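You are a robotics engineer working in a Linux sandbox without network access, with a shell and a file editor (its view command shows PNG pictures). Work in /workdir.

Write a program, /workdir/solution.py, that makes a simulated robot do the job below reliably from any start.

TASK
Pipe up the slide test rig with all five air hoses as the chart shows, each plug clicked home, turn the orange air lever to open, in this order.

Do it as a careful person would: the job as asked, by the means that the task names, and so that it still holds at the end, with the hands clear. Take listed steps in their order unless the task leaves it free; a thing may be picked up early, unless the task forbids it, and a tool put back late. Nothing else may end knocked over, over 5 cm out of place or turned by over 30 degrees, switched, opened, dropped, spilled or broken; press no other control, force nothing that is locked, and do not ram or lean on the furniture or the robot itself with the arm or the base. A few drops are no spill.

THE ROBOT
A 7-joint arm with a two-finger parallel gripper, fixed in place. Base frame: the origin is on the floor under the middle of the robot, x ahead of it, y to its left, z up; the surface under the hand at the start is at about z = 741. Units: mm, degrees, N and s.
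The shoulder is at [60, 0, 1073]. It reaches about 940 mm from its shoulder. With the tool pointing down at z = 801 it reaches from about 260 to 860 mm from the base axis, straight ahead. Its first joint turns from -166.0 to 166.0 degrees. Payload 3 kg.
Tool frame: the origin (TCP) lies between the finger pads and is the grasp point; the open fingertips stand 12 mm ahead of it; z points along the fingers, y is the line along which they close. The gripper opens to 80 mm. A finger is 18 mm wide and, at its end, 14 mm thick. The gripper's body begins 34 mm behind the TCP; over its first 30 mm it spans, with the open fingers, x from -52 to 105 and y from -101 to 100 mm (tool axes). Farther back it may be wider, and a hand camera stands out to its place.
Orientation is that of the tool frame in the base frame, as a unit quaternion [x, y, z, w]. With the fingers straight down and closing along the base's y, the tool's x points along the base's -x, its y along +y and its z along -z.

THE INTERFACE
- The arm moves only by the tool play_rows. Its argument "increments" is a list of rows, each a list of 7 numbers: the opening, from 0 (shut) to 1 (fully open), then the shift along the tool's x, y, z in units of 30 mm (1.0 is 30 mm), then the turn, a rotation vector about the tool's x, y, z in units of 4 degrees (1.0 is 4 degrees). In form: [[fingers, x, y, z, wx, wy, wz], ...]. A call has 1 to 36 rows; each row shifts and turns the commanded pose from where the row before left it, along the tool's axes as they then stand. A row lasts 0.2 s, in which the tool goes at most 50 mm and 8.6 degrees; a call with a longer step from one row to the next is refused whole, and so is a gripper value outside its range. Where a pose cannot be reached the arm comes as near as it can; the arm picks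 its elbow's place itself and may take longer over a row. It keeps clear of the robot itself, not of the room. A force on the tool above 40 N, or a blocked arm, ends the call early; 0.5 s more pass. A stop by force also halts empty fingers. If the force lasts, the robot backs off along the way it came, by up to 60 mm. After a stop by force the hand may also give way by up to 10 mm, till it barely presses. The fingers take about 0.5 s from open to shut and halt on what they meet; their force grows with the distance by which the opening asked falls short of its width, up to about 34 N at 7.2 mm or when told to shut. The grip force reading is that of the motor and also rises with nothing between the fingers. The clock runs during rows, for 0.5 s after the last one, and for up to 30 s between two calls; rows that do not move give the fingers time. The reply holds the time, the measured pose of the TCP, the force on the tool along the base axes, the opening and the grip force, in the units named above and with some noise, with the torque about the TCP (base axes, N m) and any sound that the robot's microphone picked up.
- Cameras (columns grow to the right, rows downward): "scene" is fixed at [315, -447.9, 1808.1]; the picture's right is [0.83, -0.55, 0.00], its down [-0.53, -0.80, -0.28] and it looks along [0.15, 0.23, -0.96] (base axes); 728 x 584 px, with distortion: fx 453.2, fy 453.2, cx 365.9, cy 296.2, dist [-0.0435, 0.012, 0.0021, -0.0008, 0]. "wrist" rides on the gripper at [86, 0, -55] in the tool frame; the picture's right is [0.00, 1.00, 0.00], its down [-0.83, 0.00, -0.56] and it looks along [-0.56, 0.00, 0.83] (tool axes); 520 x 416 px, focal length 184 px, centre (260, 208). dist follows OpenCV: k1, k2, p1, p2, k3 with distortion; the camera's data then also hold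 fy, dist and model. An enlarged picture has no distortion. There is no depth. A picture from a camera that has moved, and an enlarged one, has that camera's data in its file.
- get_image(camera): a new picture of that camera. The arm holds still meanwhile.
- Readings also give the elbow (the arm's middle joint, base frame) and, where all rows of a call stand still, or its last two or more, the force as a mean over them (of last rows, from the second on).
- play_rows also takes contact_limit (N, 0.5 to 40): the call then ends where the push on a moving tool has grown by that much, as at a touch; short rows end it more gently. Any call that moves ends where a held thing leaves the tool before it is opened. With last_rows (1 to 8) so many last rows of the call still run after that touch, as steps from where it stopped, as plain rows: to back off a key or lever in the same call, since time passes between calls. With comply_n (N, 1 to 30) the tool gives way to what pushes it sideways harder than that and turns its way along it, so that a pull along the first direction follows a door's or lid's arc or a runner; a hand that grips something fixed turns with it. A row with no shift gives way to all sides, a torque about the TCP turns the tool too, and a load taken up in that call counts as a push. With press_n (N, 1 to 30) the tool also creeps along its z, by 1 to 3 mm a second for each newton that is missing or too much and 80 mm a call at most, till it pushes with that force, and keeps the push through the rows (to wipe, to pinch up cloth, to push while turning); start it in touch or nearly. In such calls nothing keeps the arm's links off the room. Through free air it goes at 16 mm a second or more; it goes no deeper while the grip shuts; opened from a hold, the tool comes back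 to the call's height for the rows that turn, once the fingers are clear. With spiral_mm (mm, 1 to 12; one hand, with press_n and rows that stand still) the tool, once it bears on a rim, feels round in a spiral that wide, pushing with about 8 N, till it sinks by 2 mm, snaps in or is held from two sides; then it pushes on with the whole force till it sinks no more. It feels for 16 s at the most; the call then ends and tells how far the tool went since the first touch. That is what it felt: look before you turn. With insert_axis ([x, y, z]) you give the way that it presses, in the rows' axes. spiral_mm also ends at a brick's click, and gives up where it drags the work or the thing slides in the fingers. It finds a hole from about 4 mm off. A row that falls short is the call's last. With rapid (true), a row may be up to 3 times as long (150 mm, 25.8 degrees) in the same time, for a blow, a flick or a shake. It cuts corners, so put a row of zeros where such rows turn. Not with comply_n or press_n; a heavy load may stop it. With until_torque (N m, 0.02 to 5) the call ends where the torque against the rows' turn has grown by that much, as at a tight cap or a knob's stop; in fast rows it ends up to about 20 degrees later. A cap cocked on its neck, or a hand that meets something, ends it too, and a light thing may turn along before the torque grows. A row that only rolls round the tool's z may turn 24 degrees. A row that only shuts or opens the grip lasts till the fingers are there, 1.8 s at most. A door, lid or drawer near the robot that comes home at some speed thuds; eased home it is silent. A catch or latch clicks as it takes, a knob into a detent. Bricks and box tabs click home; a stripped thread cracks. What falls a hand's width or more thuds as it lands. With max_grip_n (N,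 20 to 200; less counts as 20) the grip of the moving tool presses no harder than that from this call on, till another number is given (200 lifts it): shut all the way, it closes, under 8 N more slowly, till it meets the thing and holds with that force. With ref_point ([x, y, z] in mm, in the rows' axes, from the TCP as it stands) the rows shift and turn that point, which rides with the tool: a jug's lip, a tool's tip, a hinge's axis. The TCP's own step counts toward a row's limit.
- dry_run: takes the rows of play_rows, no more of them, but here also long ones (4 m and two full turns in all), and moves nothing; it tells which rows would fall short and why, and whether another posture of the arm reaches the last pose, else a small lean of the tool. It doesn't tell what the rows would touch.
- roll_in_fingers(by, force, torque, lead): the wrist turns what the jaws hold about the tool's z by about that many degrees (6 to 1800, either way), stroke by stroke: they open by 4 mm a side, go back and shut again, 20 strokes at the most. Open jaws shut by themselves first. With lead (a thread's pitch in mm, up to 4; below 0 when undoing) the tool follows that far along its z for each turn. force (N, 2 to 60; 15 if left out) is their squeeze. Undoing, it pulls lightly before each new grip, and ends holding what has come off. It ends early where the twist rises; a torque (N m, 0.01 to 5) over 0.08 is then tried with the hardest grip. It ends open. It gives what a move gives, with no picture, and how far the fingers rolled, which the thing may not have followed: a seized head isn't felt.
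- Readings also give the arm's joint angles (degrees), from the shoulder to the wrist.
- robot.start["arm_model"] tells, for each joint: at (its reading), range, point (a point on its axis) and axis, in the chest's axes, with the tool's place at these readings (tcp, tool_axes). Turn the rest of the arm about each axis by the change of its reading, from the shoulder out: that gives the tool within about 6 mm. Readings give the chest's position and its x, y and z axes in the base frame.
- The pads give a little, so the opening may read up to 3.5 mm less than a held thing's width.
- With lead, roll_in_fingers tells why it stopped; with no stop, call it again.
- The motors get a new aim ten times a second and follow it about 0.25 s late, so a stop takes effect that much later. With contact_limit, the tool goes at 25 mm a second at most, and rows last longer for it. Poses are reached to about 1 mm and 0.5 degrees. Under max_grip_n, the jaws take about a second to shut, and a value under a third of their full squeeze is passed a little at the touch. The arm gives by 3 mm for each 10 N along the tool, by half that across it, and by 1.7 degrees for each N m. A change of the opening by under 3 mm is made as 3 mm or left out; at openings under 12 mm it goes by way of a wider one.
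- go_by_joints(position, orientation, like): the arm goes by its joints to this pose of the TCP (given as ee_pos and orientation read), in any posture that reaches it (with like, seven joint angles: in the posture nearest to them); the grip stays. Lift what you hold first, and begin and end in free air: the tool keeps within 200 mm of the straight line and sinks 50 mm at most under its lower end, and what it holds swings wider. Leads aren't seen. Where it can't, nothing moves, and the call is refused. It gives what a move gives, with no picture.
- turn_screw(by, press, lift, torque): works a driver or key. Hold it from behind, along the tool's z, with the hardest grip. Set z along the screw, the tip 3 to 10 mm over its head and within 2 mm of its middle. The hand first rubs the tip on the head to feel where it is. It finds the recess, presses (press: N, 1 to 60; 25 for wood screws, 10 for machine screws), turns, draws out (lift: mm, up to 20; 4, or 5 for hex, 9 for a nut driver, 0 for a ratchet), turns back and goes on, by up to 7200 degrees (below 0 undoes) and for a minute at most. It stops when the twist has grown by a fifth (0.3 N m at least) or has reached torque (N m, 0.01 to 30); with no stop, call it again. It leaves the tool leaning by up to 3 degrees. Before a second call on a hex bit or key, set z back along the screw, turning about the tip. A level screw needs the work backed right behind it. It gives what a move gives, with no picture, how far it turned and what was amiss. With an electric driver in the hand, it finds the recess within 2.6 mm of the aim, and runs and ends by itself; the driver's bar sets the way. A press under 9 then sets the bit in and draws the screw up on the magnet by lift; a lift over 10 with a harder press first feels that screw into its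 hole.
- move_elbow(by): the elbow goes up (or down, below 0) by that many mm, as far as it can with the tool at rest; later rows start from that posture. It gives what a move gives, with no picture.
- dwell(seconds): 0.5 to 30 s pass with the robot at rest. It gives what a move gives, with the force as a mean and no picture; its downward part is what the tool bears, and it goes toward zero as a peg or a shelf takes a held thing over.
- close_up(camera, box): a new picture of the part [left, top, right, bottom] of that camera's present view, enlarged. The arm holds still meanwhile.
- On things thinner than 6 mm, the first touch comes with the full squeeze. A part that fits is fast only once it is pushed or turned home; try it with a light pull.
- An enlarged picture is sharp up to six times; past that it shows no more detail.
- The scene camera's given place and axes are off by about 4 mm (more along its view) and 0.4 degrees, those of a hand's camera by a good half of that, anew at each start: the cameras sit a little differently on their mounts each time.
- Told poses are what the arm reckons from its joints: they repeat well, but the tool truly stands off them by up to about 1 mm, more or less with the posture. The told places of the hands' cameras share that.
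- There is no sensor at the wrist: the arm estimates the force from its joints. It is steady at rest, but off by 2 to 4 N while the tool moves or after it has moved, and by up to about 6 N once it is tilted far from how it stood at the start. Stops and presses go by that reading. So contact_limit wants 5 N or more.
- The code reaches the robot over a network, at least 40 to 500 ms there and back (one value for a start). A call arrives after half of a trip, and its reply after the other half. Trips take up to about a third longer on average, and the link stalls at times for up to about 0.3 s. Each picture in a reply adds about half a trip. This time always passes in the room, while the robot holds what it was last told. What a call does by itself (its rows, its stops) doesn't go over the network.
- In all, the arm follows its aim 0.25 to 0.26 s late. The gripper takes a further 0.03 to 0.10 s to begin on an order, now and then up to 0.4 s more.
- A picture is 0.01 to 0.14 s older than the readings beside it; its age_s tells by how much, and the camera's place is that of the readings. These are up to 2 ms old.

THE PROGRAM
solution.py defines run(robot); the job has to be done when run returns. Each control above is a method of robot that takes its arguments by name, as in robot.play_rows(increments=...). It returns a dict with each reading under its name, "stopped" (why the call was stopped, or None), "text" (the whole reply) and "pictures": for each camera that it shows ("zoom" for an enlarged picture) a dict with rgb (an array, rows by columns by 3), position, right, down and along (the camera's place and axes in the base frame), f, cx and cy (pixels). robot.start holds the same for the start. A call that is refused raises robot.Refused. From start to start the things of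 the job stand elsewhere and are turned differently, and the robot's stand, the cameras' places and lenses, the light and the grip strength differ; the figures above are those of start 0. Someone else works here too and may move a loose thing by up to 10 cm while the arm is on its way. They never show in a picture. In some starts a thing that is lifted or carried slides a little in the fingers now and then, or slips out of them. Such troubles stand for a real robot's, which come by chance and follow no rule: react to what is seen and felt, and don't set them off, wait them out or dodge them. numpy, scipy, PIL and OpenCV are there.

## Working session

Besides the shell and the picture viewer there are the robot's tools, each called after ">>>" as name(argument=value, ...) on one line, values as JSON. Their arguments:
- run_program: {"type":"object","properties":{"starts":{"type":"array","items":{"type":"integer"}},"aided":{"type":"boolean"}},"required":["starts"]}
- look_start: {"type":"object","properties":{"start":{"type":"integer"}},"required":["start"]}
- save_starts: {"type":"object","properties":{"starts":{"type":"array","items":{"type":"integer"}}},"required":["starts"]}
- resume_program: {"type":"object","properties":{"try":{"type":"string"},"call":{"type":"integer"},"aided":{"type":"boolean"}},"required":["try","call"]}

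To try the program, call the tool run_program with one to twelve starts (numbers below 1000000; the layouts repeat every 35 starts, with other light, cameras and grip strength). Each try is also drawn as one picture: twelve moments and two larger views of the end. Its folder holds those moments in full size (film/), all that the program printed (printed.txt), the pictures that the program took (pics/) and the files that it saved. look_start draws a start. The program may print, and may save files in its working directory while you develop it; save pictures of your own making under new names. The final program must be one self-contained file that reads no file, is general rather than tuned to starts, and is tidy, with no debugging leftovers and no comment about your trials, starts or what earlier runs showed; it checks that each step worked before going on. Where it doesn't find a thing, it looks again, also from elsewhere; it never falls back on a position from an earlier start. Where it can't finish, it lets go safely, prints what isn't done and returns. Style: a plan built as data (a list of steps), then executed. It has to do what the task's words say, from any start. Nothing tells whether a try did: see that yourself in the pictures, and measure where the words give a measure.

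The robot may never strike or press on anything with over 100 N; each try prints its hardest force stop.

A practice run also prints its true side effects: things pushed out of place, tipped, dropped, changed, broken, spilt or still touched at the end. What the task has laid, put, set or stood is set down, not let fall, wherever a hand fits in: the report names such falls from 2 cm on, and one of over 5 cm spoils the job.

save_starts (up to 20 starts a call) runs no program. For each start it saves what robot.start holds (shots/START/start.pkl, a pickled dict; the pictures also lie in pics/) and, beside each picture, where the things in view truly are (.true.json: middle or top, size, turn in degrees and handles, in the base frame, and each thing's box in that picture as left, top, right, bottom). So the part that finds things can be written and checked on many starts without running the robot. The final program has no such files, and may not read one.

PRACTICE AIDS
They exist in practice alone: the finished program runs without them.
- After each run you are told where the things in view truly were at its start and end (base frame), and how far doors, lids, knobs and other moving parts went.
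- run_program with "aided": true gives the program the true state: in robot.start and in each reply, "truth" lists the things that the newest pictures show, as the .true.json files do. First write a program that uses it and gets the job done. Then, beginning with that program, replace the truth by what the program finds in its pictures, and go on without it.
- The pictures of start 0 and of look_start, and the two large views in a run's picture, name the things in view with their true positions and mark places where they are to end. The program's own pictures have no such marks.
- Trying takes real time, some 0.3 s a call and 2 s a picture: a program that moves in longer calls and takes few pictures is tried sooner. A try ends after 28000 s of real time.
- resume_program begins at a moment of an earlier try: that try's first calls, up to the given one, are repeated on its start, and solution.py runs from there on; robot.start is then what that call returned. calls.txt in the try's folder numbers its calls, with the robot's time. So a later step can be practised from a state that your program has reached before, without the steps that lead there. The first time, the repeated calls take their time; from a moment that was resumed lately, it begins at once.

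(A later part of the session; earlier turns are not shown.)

```bash
cd /workdir && sed -n 420,500p src/b_vision.py && cat src/c_arm.py
```

```text
    misfits = gaps + 0.3 * np.abs(spans - full)
    here, there = np.unravel_index(misfits.argmin(), misfits.shape)
    return misfits[here, there], np.vstack([first[:here + 1], second[there::-1]])


def pair_ends(sheet, colour, ends, known, count):
    """The hoses, `count` at the most, that these plugs belong to, beside those that are `known` already."""
    taken = [hose.path for hose in known if hose.whole]
    boots = [sheet.view.cast(end.point(-PLUG_HALF - 1), HOSE_Z) for end in ends]
    goals = [(boot, end.pose[3]) for boot, end in zip(boots, ends)]
    traces = [trace_hose(sheet, colour, boot, heading + 180, goals, taken) for boot, heading in goals]
    links = [(False, cost, index, other, path) for index, trace in enumerate(traces)
             for other, (cost, path) in trace.items() if other not in (None, index)]
    for index, other in itertools.combinations(range(len(ends)), 2):
        misfit, path = splice(traces[index][None][1], traces[other][None][1], HOSE_LENGTH[colour])
        links.append((True, misfit, index, other, path))
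    hoses, free = [], set(range(len(ends)))
    for spliced, cost, index, other, path in sorted(links, key=lambda link: link[:2]):
        if {index, other} <= free and (not spliced or cost < 60 or len(hoses) + len(free) > count):
            free -= {index, other}
            hoses.append(Hose(colour, [ends[index], ends[other]], path, not spliced))
    for index in free:
        path = traces[index][None][1]
        hoses.append(Hose(colour, [ends[index], hidden_end(path)], path, False))
    return hoses


class Scene:
    """The plugs and hoses in one view of the table; `plugged` gives the poses of the plugs in ports."""

    def __init__(self, view, low, high, plugged):
        self.sheet = Sheet(view, low, high)
        self.ends = {}
        for colour in HOSE_LENGTH:
            ends = [End(pose, port) for port, pose in plugged.items() if PORT_COLOURS[port] == colour]
            taken = [view.cast(end.pose[:3], PLUG_Z) for end in ends]
            self.ends[colour] = ends + [End(pose) for pose in find_plugs(self.sheet, colour)
                                        if all(length(pose[:2] - place) > 14 for place in taken)]

    def hoses(self, colour, joined):
        """The hoses of one colour; `joined` holds the pairs of ports that a hose is known to join."""
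        ends, hoses = self.ends[colour], []
        count = sum(hose[0] == colour for hose in CHART)
        for ports in joined:
            pair = [end for end in ends if end.port in ports]
            if len(pair) == 2:
                hoses += pair_ends(self.sheet, colour, pair, hoses, 1)
                ends = [end for end in ends if end not in pair]
        hoses += pair_ends(self.sheet, colour, ends, hoses, count - len(hoses))
        if len(hoses) < count:
            hoses += find_bare_hose(self.sheet, colour, hoses)
        for hose in hoses:
            hose.covered = self.sheet.read(self.sheet.other_than(colour), hose.path) > 0.5
            for other in hoses:
                touching = length(hose.path[:, None] - other.path) < 5
                if other is hose:
                    touching &= np.abs(hose.arcs[:, None] - hose.arcs) > 40
                hose.covered |= touching.any(axis=1)
        return hoses

    def clutter(self, colour, own_path, own_ends=()):
        """A map of what lies on the table, but for the given part of a hose; plugs weigh more."""
        sheet = self.sheet
        own = sheet.maps[colour].copy()
        sheet.draw(own, own_path, 9, 0.0)
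        for end in own_ends:
            sheet.draw(own, np.array([end.point(-17)[:2], end.point(5)[:2]]), 19, 0.0)
        image = np.minimum(own + sheet.other_than(colour), 1.0)
        for end in itertools.chain(*self.ends.values()):
            if end.port is None and end not in own_ends:
                sheet.draw(image, np.array([end.point(-20)[:2], end.point(20)[:2]]), 5, 3.0)
                sheet.draw(image, np.array([end.point(-10)[:2], end.point(9)[:2]]), 12, 3.0)
        return image


# --------------------------------------------------------------------- arm

class Joints:
    """The arm's kinematics, to tell which poses it takes with its elbow up."""

    def __init__(self, start):
        model, chest = start["arm_model"], np.array(start["chest position"])
        self.at, self.range = np.array(model["at"]), np.array(model["range"])
        self.points, self.tcp = np.array(model["point"]) + chest, np.array(model["tcp"]) + chest
        self.axes = np.array(model["axis"]) / length(np.array(model["axis"]))[:, None]
        self.tool = np.array(model["tool_axes"]).T

    def forward(self, angles):
        """The tool's place and axes, and their Jacobian."""
        turns = Rotation.from_rotvec(self.axes * (angles - self.at)[:, None], degrees=True).as_matrix()
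        turn, shift, axes, points = np.eye(3), np.zeros(3), [], []
        for axis, point, step in zip(self.axes, self.points, turns):
            axes.append(turn @ axis)
            points.append(turn @ point + shift)
            shift, turn = shift + turn @ (point - step @ point), turn @ step
        place, axes = turn @ self.tcp + shift, np.array(axes)
        return place, turn @ self.tool, np.vstack([np.cross(axes, place - points).T, 200 * axes.T])

    def solve(self, place, yaw, tilt):
        """Joint angles, with the arm in one upright plane, that come nearest to a base-frame pose.

        Gives None if the pose is out of reach, or if its sideways lean would wring the wrist.
        """
        azimuth = bearing(place - self.points[0])
        outward, sideways = tilt * unit(yaw - azimuth)
        axes = tool_axes(azimuth, outward)
        angles = np.array([azimuth, 25, 0, 120, 0, 35, 0])
        for _ in range(25):
            now, turned, jacobian = self.forward(angles)
            error = np.r_[place - now, 200 * Rotation.from_matrix(axes @ turned.T).as_rotvec()]
            if length(error) < 3.0:
                angles[6] += azimuth - yaw
                spare = np.minimum(angles - self.range[:, 0], self.range[:, 1] - angles)
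                wring = np.degrees(np.arctan2(abs(sideways), max(angles[5], 6.0)))
                return angles if spare.min() > 8 and wring < min(55, spare[6] + 15) else None
            jacobian[:, [2, 4]] = 0.0
            change = jacobian.T @ np.linalg.solve(jacobian @ jacobian.T + 100 * np.eye(6), error)
            angles = angles + np.clip(np.degrees(change), -20, 20)
        return None


class Arm:
    """Moves the tool and takes pictures, in the rig's frame."""

    def __init__(self, robot):
        self.robot = robot
        self.joints = Joints(robot.start)
        self.frame, self.mount = Frame(), np.zeros(6)
        self.reading = robot.start
        self.opening = robot.start["grip_width"]
        self.aim = np.zeros(5)
        self.sounds = ""

    def call(self, control, **arguments):
        try:
            reply = getattr(self.robot, control)(**arguments)
        except self.robot.Refused as refusal:
            raise Setback(f"{control} was refused: {refusal}") from refusal
        self.sounds += "".join(line for line in reply["text"].splitlines() if line.startswith("heard"))
        if "ee_pos" in reply:
            self.reading = reply
        return reply

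    def heard(self, sound):
        """How often this sound came since the last time of asking."""
        count = self.sounds.count(sound)
        self.sounds = self.sounds.replace(sound, "")
        return count

    @property
    def width(self):
        return self.reading["grip_width"]

    @property
    def force(self):
        return np.array(self.reading["contact_force"]) @ self.frame.axes

    @property
    def pose(self):
        axes = self.frame.axes.T @ Rotation.from_quat(self.reading["orientation"]).as_matrix()
        yaw = self.aim[3] + wrap(bearing(-axes[:, 0]) - self.aim[3])
        return np.r_[self.frame.from_base(self.reading["ee_pos"]), yaw, -np.degrees(np.arcsin(axes[2, 0]))]

    def in_base(self, pose):
        return self.frame.to_base(pose[:3]), self.frame.axes @ tool_axes(*pose[3:])

    def posture(self, pose):
        return self.joints.solve(self.frame.to_base(pose[:3]), pose[3] + self.frame.yaw, pose[4])

    def rows(self, poses, pace, loaded=False):
        """Rows through the poses, at `pace` mm a row (one number, or one for each pose).

        With `loaded` they go on from the last aim, which a load keeps the tool away from.
        """
        if loaded:
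            before, (place, axes) = self.aim, self.in_base(self.aim)
        else:
            before, place = self.pose, np.array(self.reading["ee_pos"])
            axes = Rotation.from_quat(self.reading["orientation"]).as_matrix()
        rows = []
        for pose, step in zip(np.array(poses, float), np.broadcast_to(pace, len(poses))):
            change = pose - before
            count = int(np.ceil(max(length(change[:3]) / step, length(change[3:]) / 8, 1)))
            for index in range(1, count + 1):
                next_place, next_axes = self.in_base(before + change * index / count)
                turn = Rotation.from_matrix(axes.T @ next_axes).as_rotvec(degrees=True)
                shift = axes.T @ (next_place - place)
                rows.append([self.opening / 80, *(shift / 30).tolist(), *(turn / 4).tolist()])
                place, axes = next_place, next_axes
            before = pose
        return rows

    def can_follow(self, *poses):
        return "fall short" not in self.call("dry_run", increments=self.rows(poses, 60)[:36])["text"]

    def move(self, *poses, pace=48.0, opening=None, rest=0, loaded=False, **limits):
        """Go through the poses and rest for so many rows. Gives False if the arm was stopped."""
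        self.opening = self.opening if opening is None else float(opening)
        rows = self.rows(poses, pace, loaded) + [[self.opening / 80] + [0] * 6] * rest
        self.aim = np.array(poses[-1], float) if poses else self.aim
        for first in range(0, len(rows), 36):
            if self.call("play_rows", increments=rows[first:first + 36], **limits)["stopped"]:
                self.aim = self.pose
                return False
        return True

    def travel(self, *poses, **options):
        """Move through free air, and make sure of having arrived."""
        self.move(*poses, **options)
        miss = self.pose - poses[-1]
        if length(miss[:3]) > 5 or length(miss[3:]) > 4:
            raise Setback(f"the arm did not arrive ({self.reading['stopped']})")

    def swing(self, pose):
        """Go to a pose high above the bench by the joints, ending with the elbow up."""
        place, axes = self.in_base(pose)
        like = self.posture(pose)
        posture = {} if like is None else {"like": like.tolist()}
        self.call("go_by_joints", position=place.tolist(),
                  orientation=Rotation.from_matrix(axes).as_quat().tolist(), **posture)
        self.aim = np.array(pose, float)

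    def rock(self):
        """Lean the tool 64 degrees to one side, then to the other, and come back."""
        leans = [2] * 8 + [0] * 2 + [-2] * 16 + [0] * 2 + [2] * 8
        self.call("play_rows", increments=[[self.opening / 80, 0, 0, 0, lean, 0, 0] for lean in leans])

    def grip(self, opening):
        return self.move(opening=opening, rest=1)

    def view(self, picture):
        return View(picture, self.frame, self.mount)

    def picture(self, camera):
        return self.call("get_image", camera=camera)["pictures"][camera]

    def zoom(self, box):
        return self.call("close_up", camera="wrist", box=[int(side) for side in box])["pictures"]["zoom"]

    def look_at(self, points):
        """An enlarged view from the hand of the part of its picture that holds these points."""
        wrist = self.robot.start["pictures"]["wrist"]
        rows, columns = wrist["rgb"].shape[:2]
        pose = self.pose
        axes = tool_axes(*pose[3:])
        local = ((points - pose[:3]) @ axes - CAMERA_PLACE) @ CAMERA_AXES.T
        pixels = local[:, :2] / local[:, 2:] * wrist["f"] + [wrist["cx"], wrist["cy"]]
        size = np.array([columns, rows])
        half = size / 2 * np.clip((np.ptp(pixels, axis=0) / size).max(), 1 / 6, 1)
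        middle = np.clip((pixels.min(axis=0) + pixels.max(axis=0)) / 2, half, size - half)
        return self.view(self.zoom([*(middle - half), *(middle + half)]))

    def look_wide(self):
        """Two enlarged halves of the hand's picture, joined."""
        left, right = self.zoom([10, 45, 260, 245]), self.zoom([260, 45, 510, 245])
        return self.view({**left, "rgb": np.hstack([left["rgb"], right["rgb"]])})
```

```bash
cd /workdir && cat src/d_plan.py
```

```text
# ---------------------------------------------------------------- planning

HAND = np.vstack([lattice([-18, 18], np.linspace(-101, 101, 21), [-34]),
                  lattice([-26, 26], [-101, 101], [-70, -100]),
                  lattice([-52, -31], [-16, 0, 16], [-45, -82]),
                  lattice([91], [-25, -12, 0, 12, 25], [-52]),
                  lattice([107], [-25, 25], [-73])])
HOLD_AT = -7.0
YAW_RANGE = (-120, 165)
GOOD_ENOUGH = 5.0


@dataclass
class Grasp:
    """`lag` is the turn that a plug taken so still needs once the hand faces the rig."""
    cost: float
    pose: np.ndarray
    opening: float
    lag: float = 0.0


class Hold:
    """How a plug sits in the jaws."""

    def __init__(self, tool, plug):
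        self.offset = (plug[:3] - tool[:3]) @ tool_axes(*tool[3:])
        self.turn = wrap(plug[3:] - tool[3:])

    @classmethod
    def as_planned(cls, tool):
        return cls(tool, np.r_[tool[:2] - HOLD_AT * unit(tool[3]), PLUG_Z, tool[3], 0])

    def plug(self, tool):
        return np.r_[tool[:3] + tool_axes(*tool[3:]) @ self.offset, tool[3:] + self.turn]

    def tool(self, tip, heading, tilt):
        """The tool's pose that puts the plug's tip at a place."""
        pose = np.r_[0, 0, 0, heading - self.turn[0], tilt]
        return pose + np.r_[tip - End(self.plug(pose)).point(PLUG_HALF), 0, 0]

    def tilt_for(self, port):
        """The tool's lean for pushing the plug into this port, or None if it needs a new grip."""
        tilt = np.clip(-self.turn[1], least_tilt(port), 27)
        ahead, _, height, _, pitch = self.plug(np.array([0, 0, 0, 0, tilt]))
        return tilt if abs(pitch) < 4.5 and 2.5 < ahead < 14 and -13 < height < 1 else None


def wrist_yaw(heading):
    """The yaw, about the middle of the wrist's range, at which the tool has this heading."""
    return wrap(heading - 25.0) + 25.0


def touch_height(tilt):
    """The tool's height when its fingertips touch the mat."""
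    return TABLE_Z + 1.2 + unit(tilt) @ [12.0, FINGER_WIDTH / 2]


def least_tilt(port):
    """The lean that keeps the hand's body off the valves and the lever when a plug goes home."""
    return 16.0 if port == "AIR" else 5.0 if port in VALVE_PORTS and port != "P" else 0.0


def best_tilt(port):
    return max(least_tilt(port) + 4, 12.0)


def hand_is_clear(pose, opening, plugged):
    """Whether the hand keeps off the rig and off the plugs in it."""
    reach = opening / 2 + FINGER_THICKNESS
    fingers = lattice([-9, 9], [-reach, -opening / 2, opening / 2, reach], [12, -15])
    a, u, z = (pose[:3] + np.vstack([HAND, fingers]) @ tool_axes(*pose[3:]).T).T
    hit = (a > -5) & (z < RIG_TOP)
    for port in plugged:
        hit |= (a > -40) & (np.abs(u - PORTS[port]) < 13) & (z < PORT_Z + 9.5)
    return not hit.any()


def jaw_clutter(sheet, clutter, own, place, yaw, opening):
    """The cost of other things lying within the jaws, and of the thing itself lying under a finger."""
    reach = opening / 2 + FINGER_THICKNESS + 1
    local = lattice(np.arange(-10.0, 10.1, 2), np.arange(-reach, reach + 0.1, 1.5))
    points = place + local[:, :1] * unit(yaw) + local[:, 1:] * unit(yaw + 90)
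    under = np.abs(local[:, 1]) > opening / 2 - 1
    return 0.4 * (sheet.read(clutter, points).sum() + sheet.read(own, points[under]).sum())


def snag_cost(hose, node, targets):
    """The cost of carrying a node of a hose to each target, back over a strand that covers the hose near by."""
    crossings = hose.path[hose.covered] - hose.path[node]
    nearness = ramp(np.abs(hose.arcs[hose.covered] - hose.arcs[node]), 130, 70)
    beyond = (targets - hose.path[node]) @ crossings.T >= (crossings ** 2).sum(axis=1)
    return 7.0 * (beyond * nearness).max(axis=-1, initial=0.0)


def plug_grasps(scene, colour, end, stub, port, winding):
    """Ways to take a plug from the table, which has to be turned back by `winding` to go into its port.

    Near the rig the hand comes down askew and the closing jaws turn the plug. Where the wrist
    cannot make the whole turn, the plug is taken the other way round, to be laid down part of the way.
    """
    sheet = scene.sheet
    clutter = scene.clutter(colour, stub, [end])
    own = np.zeros_like(clutter)
    sheet.draw(own, stub, 5, 1.0)
    heading = winding + wrap(end.pose[3] - winding)
    options = []
    for skew, slide, turn in itertools.product((0, -15, 15, -30, 30, -42, 42, -52, 52), (0, -3, 3), (0, 180)):
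        place = end.point(HOLD_AT + slide + abs(skew) / 12)[:2]
        yaw = wrist_yaw(heading + skew + turn)
        lag = round(heading + skew - yaw)
        cosine, sine = unit(abs(skew))
        opening = min((FINGER_WIDTH * sine + 13) / cosine, 46) + 8
        cost = jaw_clutter(sheet, clutter, own, place, yaw, opening) + (skew / 30) ** 2 + 0.1 * abs(slide)
        if lag:
            cost += 1.0 + abs(lag) / 180
        if turn == 0:
            lag = 0
        for tilt in (0.0, 12.0) if lag else (best_tilt(port), best_tilt(port) - 3, 5.0, 0.0, 23.0):
            extra = 0.0 if lag else 1.5 if tilt < least_tilt(port) else 0.05 * abs(best_tilt(port) - tilt)
            options.append(Grasp(cost + extra, np.r_[place, touch_height(tilt) + 1.3, yaw, tilt], opening, lag))
    return options


def feasible(arm, options, plugged):
    """The grasps that the hand has room and reach for, the cheapest first."""
    for grasp in sorted(options, key=lambda option: option.cost):
        if hand_is_clear(grasp.pose, grasp.opening, plugged) and arm.posture(grasp.pose) is not None:
            yield grasp


def hose_grasps(scene, colour, path, node):
    """Ways to pinch a hose at one node of its path."""
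    sheet = scene.sheet
    near = path[max(node - 10, 0):node + 11]
    clutter = scene.clutter(colour, near)
    own = np.zeros_like(clutter)
    sheet.draw(own, near, 5, 1.0)
    heading = bearing(path[min(node + 2, len(path) - 1)] - path[max(node - 2, 0)])
    bend = np.abs(wrap(np.diff(bearing(np.diff(path[max(node - 6, 0):node + 7:2], axis=0))))).sum()
    options = []
    for skew, turn in itertools.product((0, -25, 25, -45, 45, -58, 58, -67, 67), (0, 180)):
        yaw = wrap(heading + skew + turn)
        cosine, sine = unit(abs(skew))
        opening = (FINGER_WIDTH * sine + 5) / cosine + 12
        cost = jaw_clutter(sheet, clutter, own, path[node], yaw, opening)
        cost += (skew / 50) ** 2 + (yaw / 150) ** 2 + (bend / 90) ** 2
        for tilt in (0.0, 14.0, 25.0):
            options.append(Grasp(cost + tilt / 25, np.r_[path[node], touch_height(tilt), yaw, tilt], opening))
    return options


def place_cost(sheet, crowd, centres, headings):
    """How awkward it would be to take plugs that lie at these places."""
    cosine, sine = np.abs(np.moveaxis(unit(headings), -1, 0))
    room = np.maximum(101 * sine + 20 * cosine, 55) + 20
    cost = (np.maximum(room + centres[..., 0], 0) / 20) ** 2
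    cost += (np.maximum(-centres[..., 0] - 280, 0) / 15) ** 2
    cost += (np.maximum(np.abs(centres[..., 1] - 60) - 360, 0) / 20) ** 2
    cost += 3.0 * ramp(np.abs(wrap(headings)), 85, 135)
    return cost + sum(weight * sheet.read(crowd, centres - behind * unit(headings))
                      for behind, weight in ((5, 36.0), (40, 10.0), (70, 6.0)))


def trail(end, slack, start, targets):
    """Where a plug ends up, and its heading, when its hose is drawn from start to each target."""
    boot = np.tile(end.point(-PLUG_HALF)[:2], (len(targets), 1))
    centre = np.tile(end.pose[:2], (len(targets), 1))
    slack = max(0.93 * slack, length(boot[0] - start))
    for share in np.linspace(0.05, 1, 20):
        hand = start + share * (targets - start)
        span = length(boot - hand)[:, None]
        boot = hand + (boot - hand) * np.minimum(slack / span, 1.0)
        centre = boot + PLUG_HALF * (centre - boot) / length(centre - boot)[:, None]
    return centre, bearing(centre - boot)


def tug_outcome(sheet, crowd, hose, stuck, node, targets):
    """The cost of how the plugs lie after a node of the hose is drawn to each target, and the turn of the hose there."""
    start = hose.path[node]
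    cost, turns, weights, centres, idle = 0.0, 0.0, 0.0, [], 1.0
    for end in hose.ends:
        slack = hose.slack(end)[node]
        if end.port:
            boot = end.point(-PLUG_HALF)[:2]
            for reach, penalty in ((slack, 100.0), (hose.least_slack(end)[node], 1.5)):
                cost += penalty * (length(targets - boot) > max(0.85 * reach - 15, length(start - boot)))
            continue
        centre, heading = trail(end, slack, start, targets)
        unmoved = ramp(length(centre - end.pose[:2]), 35, 15)
        at_rest = length(hose.path - targets[:, None]) < hose.slack(end) - slack - 40
        gaps = length(np.linspace(targets, centre, 12)[:, :, None] - hose.path).min(axis=0)
        awkward = place_cost(sheet, crowd, centre, heading)
        awkward += 3.0 * ramp(np.where(at_rest, gaps, np.inf).min(axis=1), 25, 10)
        if end in stuck:
            cost += np.maximum(awkward, 5.0 * unmoved) + min(slack, 160) / 80
            idle *= unmoved
        else:
            cost += awkward * (1 - unmoved)
        turns += wrap(bearing(centre - targets) - bearing(end.pose[:2] - start)) / slack ** 2
        weights += 1 / slack ** 2
        centres.append(centre)
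    if len(centres) == 2:
        cost += 14.0 * ramp(length(centres[0] - centres[1]), 75, 30)
    return cost + 20.0 * idle, turns / weights


def plan_tug(arm, scene, hose, stuck, plugged, setbacks):
    """Where to pinch a hose and where to draw it so that the plugs that are `stuck` can be taken.

    Gives the node of the hose's path, the grasp and the tool's pose at the end, or None.
    """
    path = hose.path
    crowd = cv2.GaussianBlur(scene.clutter(hose.colour, path, hose.ends), (0, 0), 15)
    shifts = np.vstack([far * unit(np.arange(0, 360, 20)) for far in (45, 75, 110, 150, 200, 250)])
    plans = []
    for node in range(3, len(path) - 3, 3):
        if any(end.port and hose.slack(end)[node] < 100 for end in hose.ends) or path[node, 0] < -330:
            continue
        grasp = next(feasible(arm, hose_grasps(scene, hose.colour, path, node), plugged), None)
        if grasp is None:
            continue
        targets = path[node] + shifts
        cost, turns = tug_outcome(scene.sheet, crowd, hose, stuck, node, targets)
        cost += 1.5 * grasp.cost + setbacks(path[node]) + length(shifts) / 120 + snag_cost(hose, node, targets)
        cost += 100.0 * (np.abs(targets - [-192, 40]) > [123, 480]).any(axis=1)
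        for index in np.argsort(cost)[:8]:
            yaw = np.clip(grasp.pose[3] + turns[index], -95, 130)
            plans.append((cost[index], node, grasp, np.r_[targets[index], touch_height(0) + 6, yaw, 0]))
    for cost, node, grasp, goal in sorted(plans, key=lambda plan: plan[0]):
        if cost < 100 and hand_is_clear(goal, 20, plugged) and arm.posture(goal) is not None:
            return node, grasp, goal
    return None


def free_spots(scene, hose, end, start, near, headings, setbacks):
    """Rows of (cost, a, u, heading) for laying down the plug `end`, now held at `start`, the best first.

    A plug that is carried far backward would come to lie on its own hose.
    """
    crowd = cv2.GaussianBlur(scene.clutter(hose.colour, hose.path, hose.ends), (0, 0), 15)
    spots = lattice(np.arange(-280, -54, 15), near[1] + np.arange(-150, 151, 15), headings)
    places, headings = spots[:, :2], spots[:, 2]
    cost = place_cost(scene.sheet, crowd, places, headings) + np.abs(headings) / 40
    cost += length(places - near) / 80 + setbacks(places)
    cost += np.maximum(((start - places) * unit(headings)).sum(axis=1) - 30, 0) / 20
    for other in hose.ends:
        if other.port:
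            span = length(places - PLUG_HALF * unit(headings) - other.point(-PLUG_HALF)[:2])
            cost += 100.0 * (span > HOSE_LENGTH[hose.colour] - 70)
        elif other is not end:
            cost += 5.0 * ramp(length(places - other.pose[:2]), 70, 30)
    return np.c_[cost, spots][np.argsort(cost)[:600]]


def hampers(hose, end, port):
    """Whether putting this plug in first would draw the hose across its other plug."""
    other, = (other for other in hose.ends if other is not end)
    if other.port:
        return False
    front = np.array([-100.0, PORTS[port]])
    path = hose.leaving(end)
    at_rest = length(path - front) + 60 < np.sort(hose.slack(end))
    corners = end.pose[:2], np.array([-35, PORTS[port]]), path[at_rest.argmax() if at_rest.any() else -1]
    strands = np.vstack([np.linspace(front, corner, 30) for corner in corners])
    return length(strands[:, None] - np.vstack([hose.leaving(other)[:10], other.pose[:2]])).min() < 22


def assign_ports(hose, ports):
    """Each loose plug with its port and its winding, chosen so that the hose will end up without a loop."""
    first, last = hose.ends[::-1] if hose.ends[1].port else hose.ends
    headings = np.r_[first.pose[3] + 180, bearing(np.diff(hose.leaving(first)[::2], axis=0)), last.pose[3]]
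    bend = wrap(np.diff(headings)).sum() + wrist_yaw(first.pose[3]) - wrist_yaw(last.pose[3])
    right, left = sorted(ports, key=PORTS.get)
    if first.port is None:
        return [(end, port, wrist_yaw(end.pose[3]))
                for end, port in zip((first, last), (left, right) if bend > 0 else (right, left))]
    port, needed = (right, 180) if first.port == left else (left, -180)
    winding = wrist_yaw(last.pose[3]) + bend - needed
    all_seen = hose.whole and abs(hose.arcs[-1] - HOSE_LENGTH[hose.colour]) < 35
    return [(last, port, winding if all_seen and abs(winding) < 240 else wrist_yaw(last.pose[3]))]
```

```bash
cd /workdir && sed -n 1,290p src/e_job.py
```

```text
# --------------------------------------------------------------------- job

SURVEY_POSE = np.array([-91.0, 30.0, TABLE_Z + 366.0, 0.0, -22.0])
TABLE_LOW, TABLE_HIGH = (-380, -500), (0, 560)
CLEAR_Z = RIG_TOP + 20.0
CARRY_Z = PORT_Z + 24.0
PORT_VIEWS = [((-170, 0, CLEAR_Z + 50, 0), VALVE_PORTS),
              ((-50, 0, CLEAR_Z, 35), VALVE_PORTS),
              ((-50, 0, CLEAR_Z, -35), VALVE_PORTS),
              ((-55, -190, CLEAR_Z, 0), ("SHUT B", "OPEN B")),
              ((-50, 270, CLEAR_Z, 0), ("SHUT A", "OPEN A", "AIR"))]
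ATTEMPTS = {"find_rig": 4, "connect": 45, "check_hoses": 5, "open_lever": 6}


def changed(pose, **parts):
    """A copy of a tool pose with some of a, u, z, yaw and tilt replaced."""
    return np.array([parts.get(name, value) for name, value in zip(("a", "u", "z", "yaw", "tilt"), pose)], float)


class Fitter:
    """Carries out the steps of the plan.

    Each step takes the number of the attempt, makes one move, and gives True once it is seen to be done.
    """

    def __init__(self, robot):
        self.arm = Arm(robot)
        self.scene = None
        self.plugged = {}       # the poses of the plugs that stick in ports
        self.home = set()       # the ports in which a plug has clicked home
        self.joined = []        # the pairs of ports that are seen to be joined by one hose
        self.failed_at = []     # the places where a grasp came to nothing
        self.unclear = set()    # the ports at which a held plug could not be made out
        self.way_back = []      # the poses that bring what is held back to where it lay
        self.troubles = 0       # the number of setbacks in a row

    def perform(self, action, *details):
        for attempt in range(ATTEMPTS[action]):
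            try:
                done = getattr(self, action)(attempt, *details)
                self.troubles = 0
                if done:
                    return True
            except Setback as setback:
                self.troubles += 1
                print(f"{action} {' '.join(details)}: {setback}")
            self.scene = None
            try:
                self.let_go()
            except Setback as setback:
                print(f"letting go: {setback}")
        return False

    # Finding the rig.

    def find_rig(self, attempt):
        arm = self.arm
        pictures = itertools.chain([] if attempt else arm.robot.start["pictures"].values(), self.look_around(attempt))
        frame = next(filter(None, (find_mat(View(picture, Frame())) for picture in pictures)), None)
        if frame is None:
            raise Setback("the mat in front of the rig is not to be seen")
        arm.frame, arm.mount = frame, np.zeros(6)
        arm.swing(changed(SURVEY_POSE, u=SURVEY_POSE[1] + 25 * attempt, z=SURVEY_POSE[2] + 40))
        arm.frame = find_mat(View(arm.picture("wrist"), Frame())) or frame
        self.find_ports()
        return self.measure_ports()

    def look_around(self, attempt):
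        arm = self.arm
        arm.frame = Frame()
        for azimuth in np.roll([0, -50, 50], attempt):
            arm.swing(np.r_[400 * unit(azimuth), TABLE_Z + 450, azimuth, -15])
            yield from (arm.picture(camera) for camera in ("wrist", "scene"))

    def look_at_ports(self, pose, ports):
        self.arm.travel(*self.rise(), pose, opening=80, rest=1)
        sides = [PORTS[port] + aside for port in ports for aside in (-45, 45)]
        return self.arm.look_at(lattice([0], sides, [PORT_Z - 25, PORT_Z + 25]))

    def find_ports(self):
        """Correct the rig's frame by the valve block's ports, from a safe distance."""
        shift = find_port_row(self.look_at_ports(np.array([-170, 0, CLEAR_Z + 50, 0, 14]), VALVE_PORTS))
        if shift is None:
            raise Setback("the valve block's ports are not to be seen")
        self.arm.frame = self.arm.frame.moved(*shift, 0.0)

    def measure_ports(self):
        """Fit the rig's place and the hand camera's mount to the ports, seen from several sides."""
        arm = self.arm
        sightings = []
        for (a, u, z, yaw), ports in PORT_VIEWS:
            view = self.look_at_ports(np.array([a, u, z, yaw, 14]), ports)
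            bores = {port: find_bore(view, port, 6) for port in ports}
            sightings += [(view.picture, port, view.project(bore)) for port, bore in bores.items() if bore is not None]
            if len(sightings) > 10:
                arm.frame, arm.mount, misfit = adjust(arm.frame, arm.mount, sightings)
        if len(sightings) < 14 or misfit > 2.0:
            raise Setback("the ports could not be measured")
        return True

    # Looking at the table.

    def rise(self):
        pose = self.arm.pose
        return [changed(pose, z=CLEAR_Z)] if pose[2] < CLEAR_Z - 2 else []

    def survey(self, aside=0.0, check=False):
        """Look over the whole table from so far to the side.

        A plug that has clicked may be hidden by a hose; it is doubted only if asked, or if one was heard to come out.
        """
        arm, pose = self.arm, changed(SURVEY_POSE, u=SURVEY_POSE[1] + aside)
        arm.move(*self.rise(), pose, rest=1)
        if np.abs(arm.reading["joint angles"])[[2, 4]].max() > 40 or length(arm.pose - pose) > 5:
            arm.swing(pose)
        view = arm.look_wide()
        popped = arm.heard("pop")
        if popped or check:
            self.home = {port for port in sorted(self.home, key=PORTS.get)
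                         if is_seen_home(view, port) or self.still_home(port, popped)}
        self.joined = [ports for ports in self.joined if ports <= self.home]
        poses = {port: seated_pose(port) if port in self.home else find_in_port(view, port) for port in PORTS}
        self.plugged = {port: pose for port, pose in poses.items()
                        if port in self.home or pose is not None and self.setbacks(pose[:2]) < 6}
        self.scene = Scene(view, TABLE_LOW, TABLE_HIGH, self.plugged)

    def still_home(self, port, popped):
        """Whether a port still holds its plug, by a look from near by."""
        view = self.look_at_ports(np.array([-55, np.clip(PORTS[port], -200, 300), CLEAR_Z, 0, 14]), [port])
        return is_seen_home(view, port) or not popped and find_bore(view, port, 3) is None

    def look_down(self, place, yaw):
        """Look straight down on a place from near by, so that heights do not mislead."""
        arm = self.arm
        poses = [np.r_[place + 72 * unit(turn), TABLE_Z + 145, turn, -10] for turn in (yaw, yaw / 2, 0)]
        pose = next((pose for pose in poses if arm.posture(pose) is not None), np.r_[place, TABLE_Z + 145, 0, 0])
        arm.travel(pose, opening=40, rest=1)
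        view = arm.look_at(at_height(place + 72 * unit(np.arange(0, 360, 30)), HOSE_Z))
        return Scene(view, np.round(place) - 90, np.minimum(np.round(place) + 90, [0, np.inf]), {})

    def setbacks(self, places):
        return sum(3.0 * (length(places - other) < 15) for other in self.failed_at)

    # Handling plugs and hoses.

    def take(self, options, feel=0.0):
        """Come straight down on the best of these grasps, feeling that much deeper for the mat, and shut the jaws."""
        arm = self.arm
        tried = []
        for grasp in feasible(arm, options, self.plugged):
            pose = grasp.pose
            if len(tried) < 6 and all(length(pose[3:] - other) > 1 for other in tried):
                tried.append(pose[3:])
                if arm.can_follow(changed(pose, z=CLEAR_Z), pose):
                    break
        else:
            raise Setback("the hand cannot get there" if options else "there is no room for the jaws")
        arm.travel(changed(pose, z=CLEAR_Z), changed(pose, z=pose[2] + 45), changed(pose, z=pose[2] + 14),
                   pace=(48, 40, 16), opening=grasp.opening)
        self.lower(pose, feel)
        if arm.pose[2] > pose[2] + 6:
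            raise Setback("a finger came down on something")
        if not arm.grip(0):
            arm.move(changed(arm.pose, z=arm.pose[2] + 0.7))
            arm.grip(0)
        self.way_back = []
        return grasp

    def lower(self, pose, feel=0.0):
        """Come down the last few millimetres to a pose, and ease off if something is touched."""
        arm = self.arm
        free = arm.move(changed(pose, z=pose[2] + 4), changed(pose, z=pose[2] - feel), pace=(5, 1.1), contact_limit=6)
        if feel or not free:
            arm.move(changed(arm.pose, z=arm.pose[2] + 0.7))

    def carry(self, *poses, **options):
        """Lift what is held, bring it far enough from the rig to turn it, and go through the poses."""
        start = self.arm.pose
        lifted = changed(start, z=CARRY_Z)
        turning = np.linspace(start[3], poses[0][3], 12)
        for a in np.arange(start[0], start[0] - 130, -10):
            if all(hand_is_clear(changed(lifted, a=a, yaw=yaw), 14, ()) for yaw in turning):
                break
        backed = changed(lifted, a=a)
        share = min(30 / max(length(poses[0][:2] - backed[:2]), 1), 1)
        turned = changed(backed + share * (poses[0] - backed), yaw=poses[0][3])
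        self.way_back = self.way_back or [turned, backed, lifted, changed(start, z=start[2] + 14)]
        self.arm.travel(lifted, backed, *[turned] * (self.arm.posture(turned) is not None), *poses, pace=30, **options)

    def set_down(self, pose, opening, run_up=0.0):
        """Carry what is held to a pose on the table, the last `run_up` mm forward, and let go of it."""
        self.carry(np.r_[pose[:2] - run_up * unit(pose[3]), CARRY_Z, pose[3:]], changed(pose, z=pose[2] + 14))
        self.lower(pose)
        self.arm.grip(opening)

    def find_strand(self, hose, node, yaw):
        """The grasps for one node of a hose, at the height at which two near views show it."""
        arm, place = self.arm, hose.path[node]
        heading = bearing(hose.path[node + 2] - hose.path[node - 2])
        scene = self.look_down(place, yaw)
        above, pose = scene.sheet.view, arm.pose
        sides = [pose + np.r_[55 * unit(heading + turn), 0, 0, 0] for turn in (90, -90)]
        arm.travel(min(sides, key=lambda side: (arm.posture(side) is None, length(side[:2] - [-190, 100]))), rest=1)
        beside = arm.look_at(np.vstack([at_height(place + 50 * unit(np.arange(0, 360, 30)), z)
                                        for z in (HOSE_Z, HOSE_Z + 40)]))
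        spot = locate(hose, node, self.scene.sheet.view, [above, beside])
        seen_at = above.cast(spot, HOSE_Z)
        options = hose_grasps(scene, hose.colour, *stretch_about(scene.sheet, hose.colour, seen_at, heading, 44))
        for option in options:
            option.pose[:3] += np.r_[spot[:2] - seen_at, max(spot[2] - HOSE_Z - 5, 0)]
        return options

    def tug(self, hose, stuck):
        """Draw a hose along the table so that the plugs that are `stuck` can be taken."""
        plan = plan_tug(self.arm, self.scene, hose, stuck, self.plugged, self.setbacks)
        if plan is None:
            raise Setback(f"the {hose.colour} hose offers no hold")
        node, grasp, goal = plan
        self.failed_at.append(grasp.pose[:2])
        self.take([option for option in self.find_strand(hose, node, grasp.pose[3])
                   if abs(option.pose[3] - grasp.pose[3]) < 60 and option.cost < grasp.cost + 4], feel=3.0)
        if not 0.8 < self.arm.width < 4.2:
            raise Setback(f"the jaws are not cleanly on the {hose.colour} hose")
        self.set_down(goal, 20)
        self.failed_at.pop()

    def turn_round(self, hose, end, lag):
        """Turn the held plug as far toward its port as the wrist allows, and lay it down."""
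        headings = np.arange(YAW_RANGE[0], YAW_RANGE[1] + 1, 15) + lag
        headings = headings[np.argsort(np.abs(headings))[:6]]
        yaw, tilt = self.arm.aim[3:]
        round_the_bend = end.pose[:2] + 70 * unit((yaw + lag + headings[0]) / 2)
        spots = free_spots(self.scene, hose, end, end.pose[:2], round_the_bend, headings, self.setbacks)
        options = [Grasp(cost, np.array([a, u, touch_height(tilt) + 1.5, heading - lag, tilt]), 22)
                   for cost, a, u, heading in spots]
        spot = next(feasible(self.arm, options, self.plugged), None)
        if spot is None:
            raise Setback(f"there is no room to turn the {hose.colour} plug round")
        self.set_down(spot.pose, 22)

    def lay_ready(self, hose, end, hold, port):
        """Lay the held plug on a free spot near its port, to be taken anew."""
        old_tilt, tilt = np.clip(-hold.turn[1], 0, 20), best_tilt(port)
        start, near = self.arm.pose[:2], np.array([-90, PORTS[port]])
        for _, a, u, heading in free_spots(self.scene, hose, end, start, near, np.arange(-45, 46, 15), self.setbacks):
            laid = hold.tool(np.r_[[a, u] + PLUG_HALF * unit(heading), PLUG_Z + 0.5], heading, old_tilt)
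            laid[2] = max(laid[2], touch_height(old_tilt) + 1.0)
            anew = np.r_[[a, u] + HOLD_AT * unit(heading), touch_height(tilt), heading, tilt]
            if all(hand_is_clear(pose, 22, self.plugged) and self.arm.posture(pose) is not None
                   for pose in (laid, anew)):
                return self.set_down(laid, 22, run_up=50)
        raise Setback(f"there is no room to lay the {hose.colour} plug down")

    def plug_in(self, hose, end, grasp, port, winding, limit):
        """Take one plug, by a grasp that costs less than `limit`, and push it home in its port."""
        arm, colour = self.arm, hose.colour
        self.failed_at.append(end.pose[:2])
        scene = self.look_down(end.pose[:2], grasp.pose[3])
        mates = [] if end.seen else [mate for mate in hose.ends if mate.seen]
        near = [other for other in scene.ends[colour]
                if length(other.pose[:2] - end.pose[:2]) < (12 if end.seen else 45)
                and all(length(other.pose[:2] - mate.pose[:2]) > 12 for mate in mates)]
        if not near:
            raise Setback(f"the {colour} plug is not where it was expected")
        plug = min(near, key=lambda other: length(other.pose[:2] - end.pose[:2]))
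        stub = trace_hose(scene.sheet, colour, plug.point(-PLUG_HALF - 1)[:2], plug.pose[3] + 180, limit=40)[None][1]
        options = plug_grasps(scene, colour, plug, stub, port, winding)
        grasp = self.take([option for option in options if option.cost < limit])
        if not 9.5 < arm.width < 13:
            raise Setback(f"the jaws are not cleanly on the {colour} plug")
        if grasp.lag:
            self.turn_round(hose, end, grasp.lag)
        else:
            hold = Hold.as_planned(arm.pose)
            if hold.tilt_for(port) is not None:
                hold = self.insert(port, hold)
            if port not in self.home:
                self.lay_ready(hose, end, hold, port)
        self.failed_at.pop()

    def sight(self, port, hold):
        """How the plug sits in the jaws (None if that is not plain) and where the port's bore is, from one picture."""
        arm = self.arm
        plug = expected = hold.plug(arm.pose)
        view = arm.look_at(np.vstack([port_place(port) + lattice([0], [-9, 9], [-9, 9]),
                                      expected[:3] + lattice([-28], [-10, 10], [-10, 8])]))
        for _ in range(2):
            plug, sharpness = fit_plug(view, PORT_COLOURS[port], plug, [3.5, 1, 2.5, 1.5, 6], held=True)
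            if sharpness > 0.55 and abs(plug[4] - expected[4]) < 8 and length(plug[:3] - expected[:3]) < 5:
                break
```

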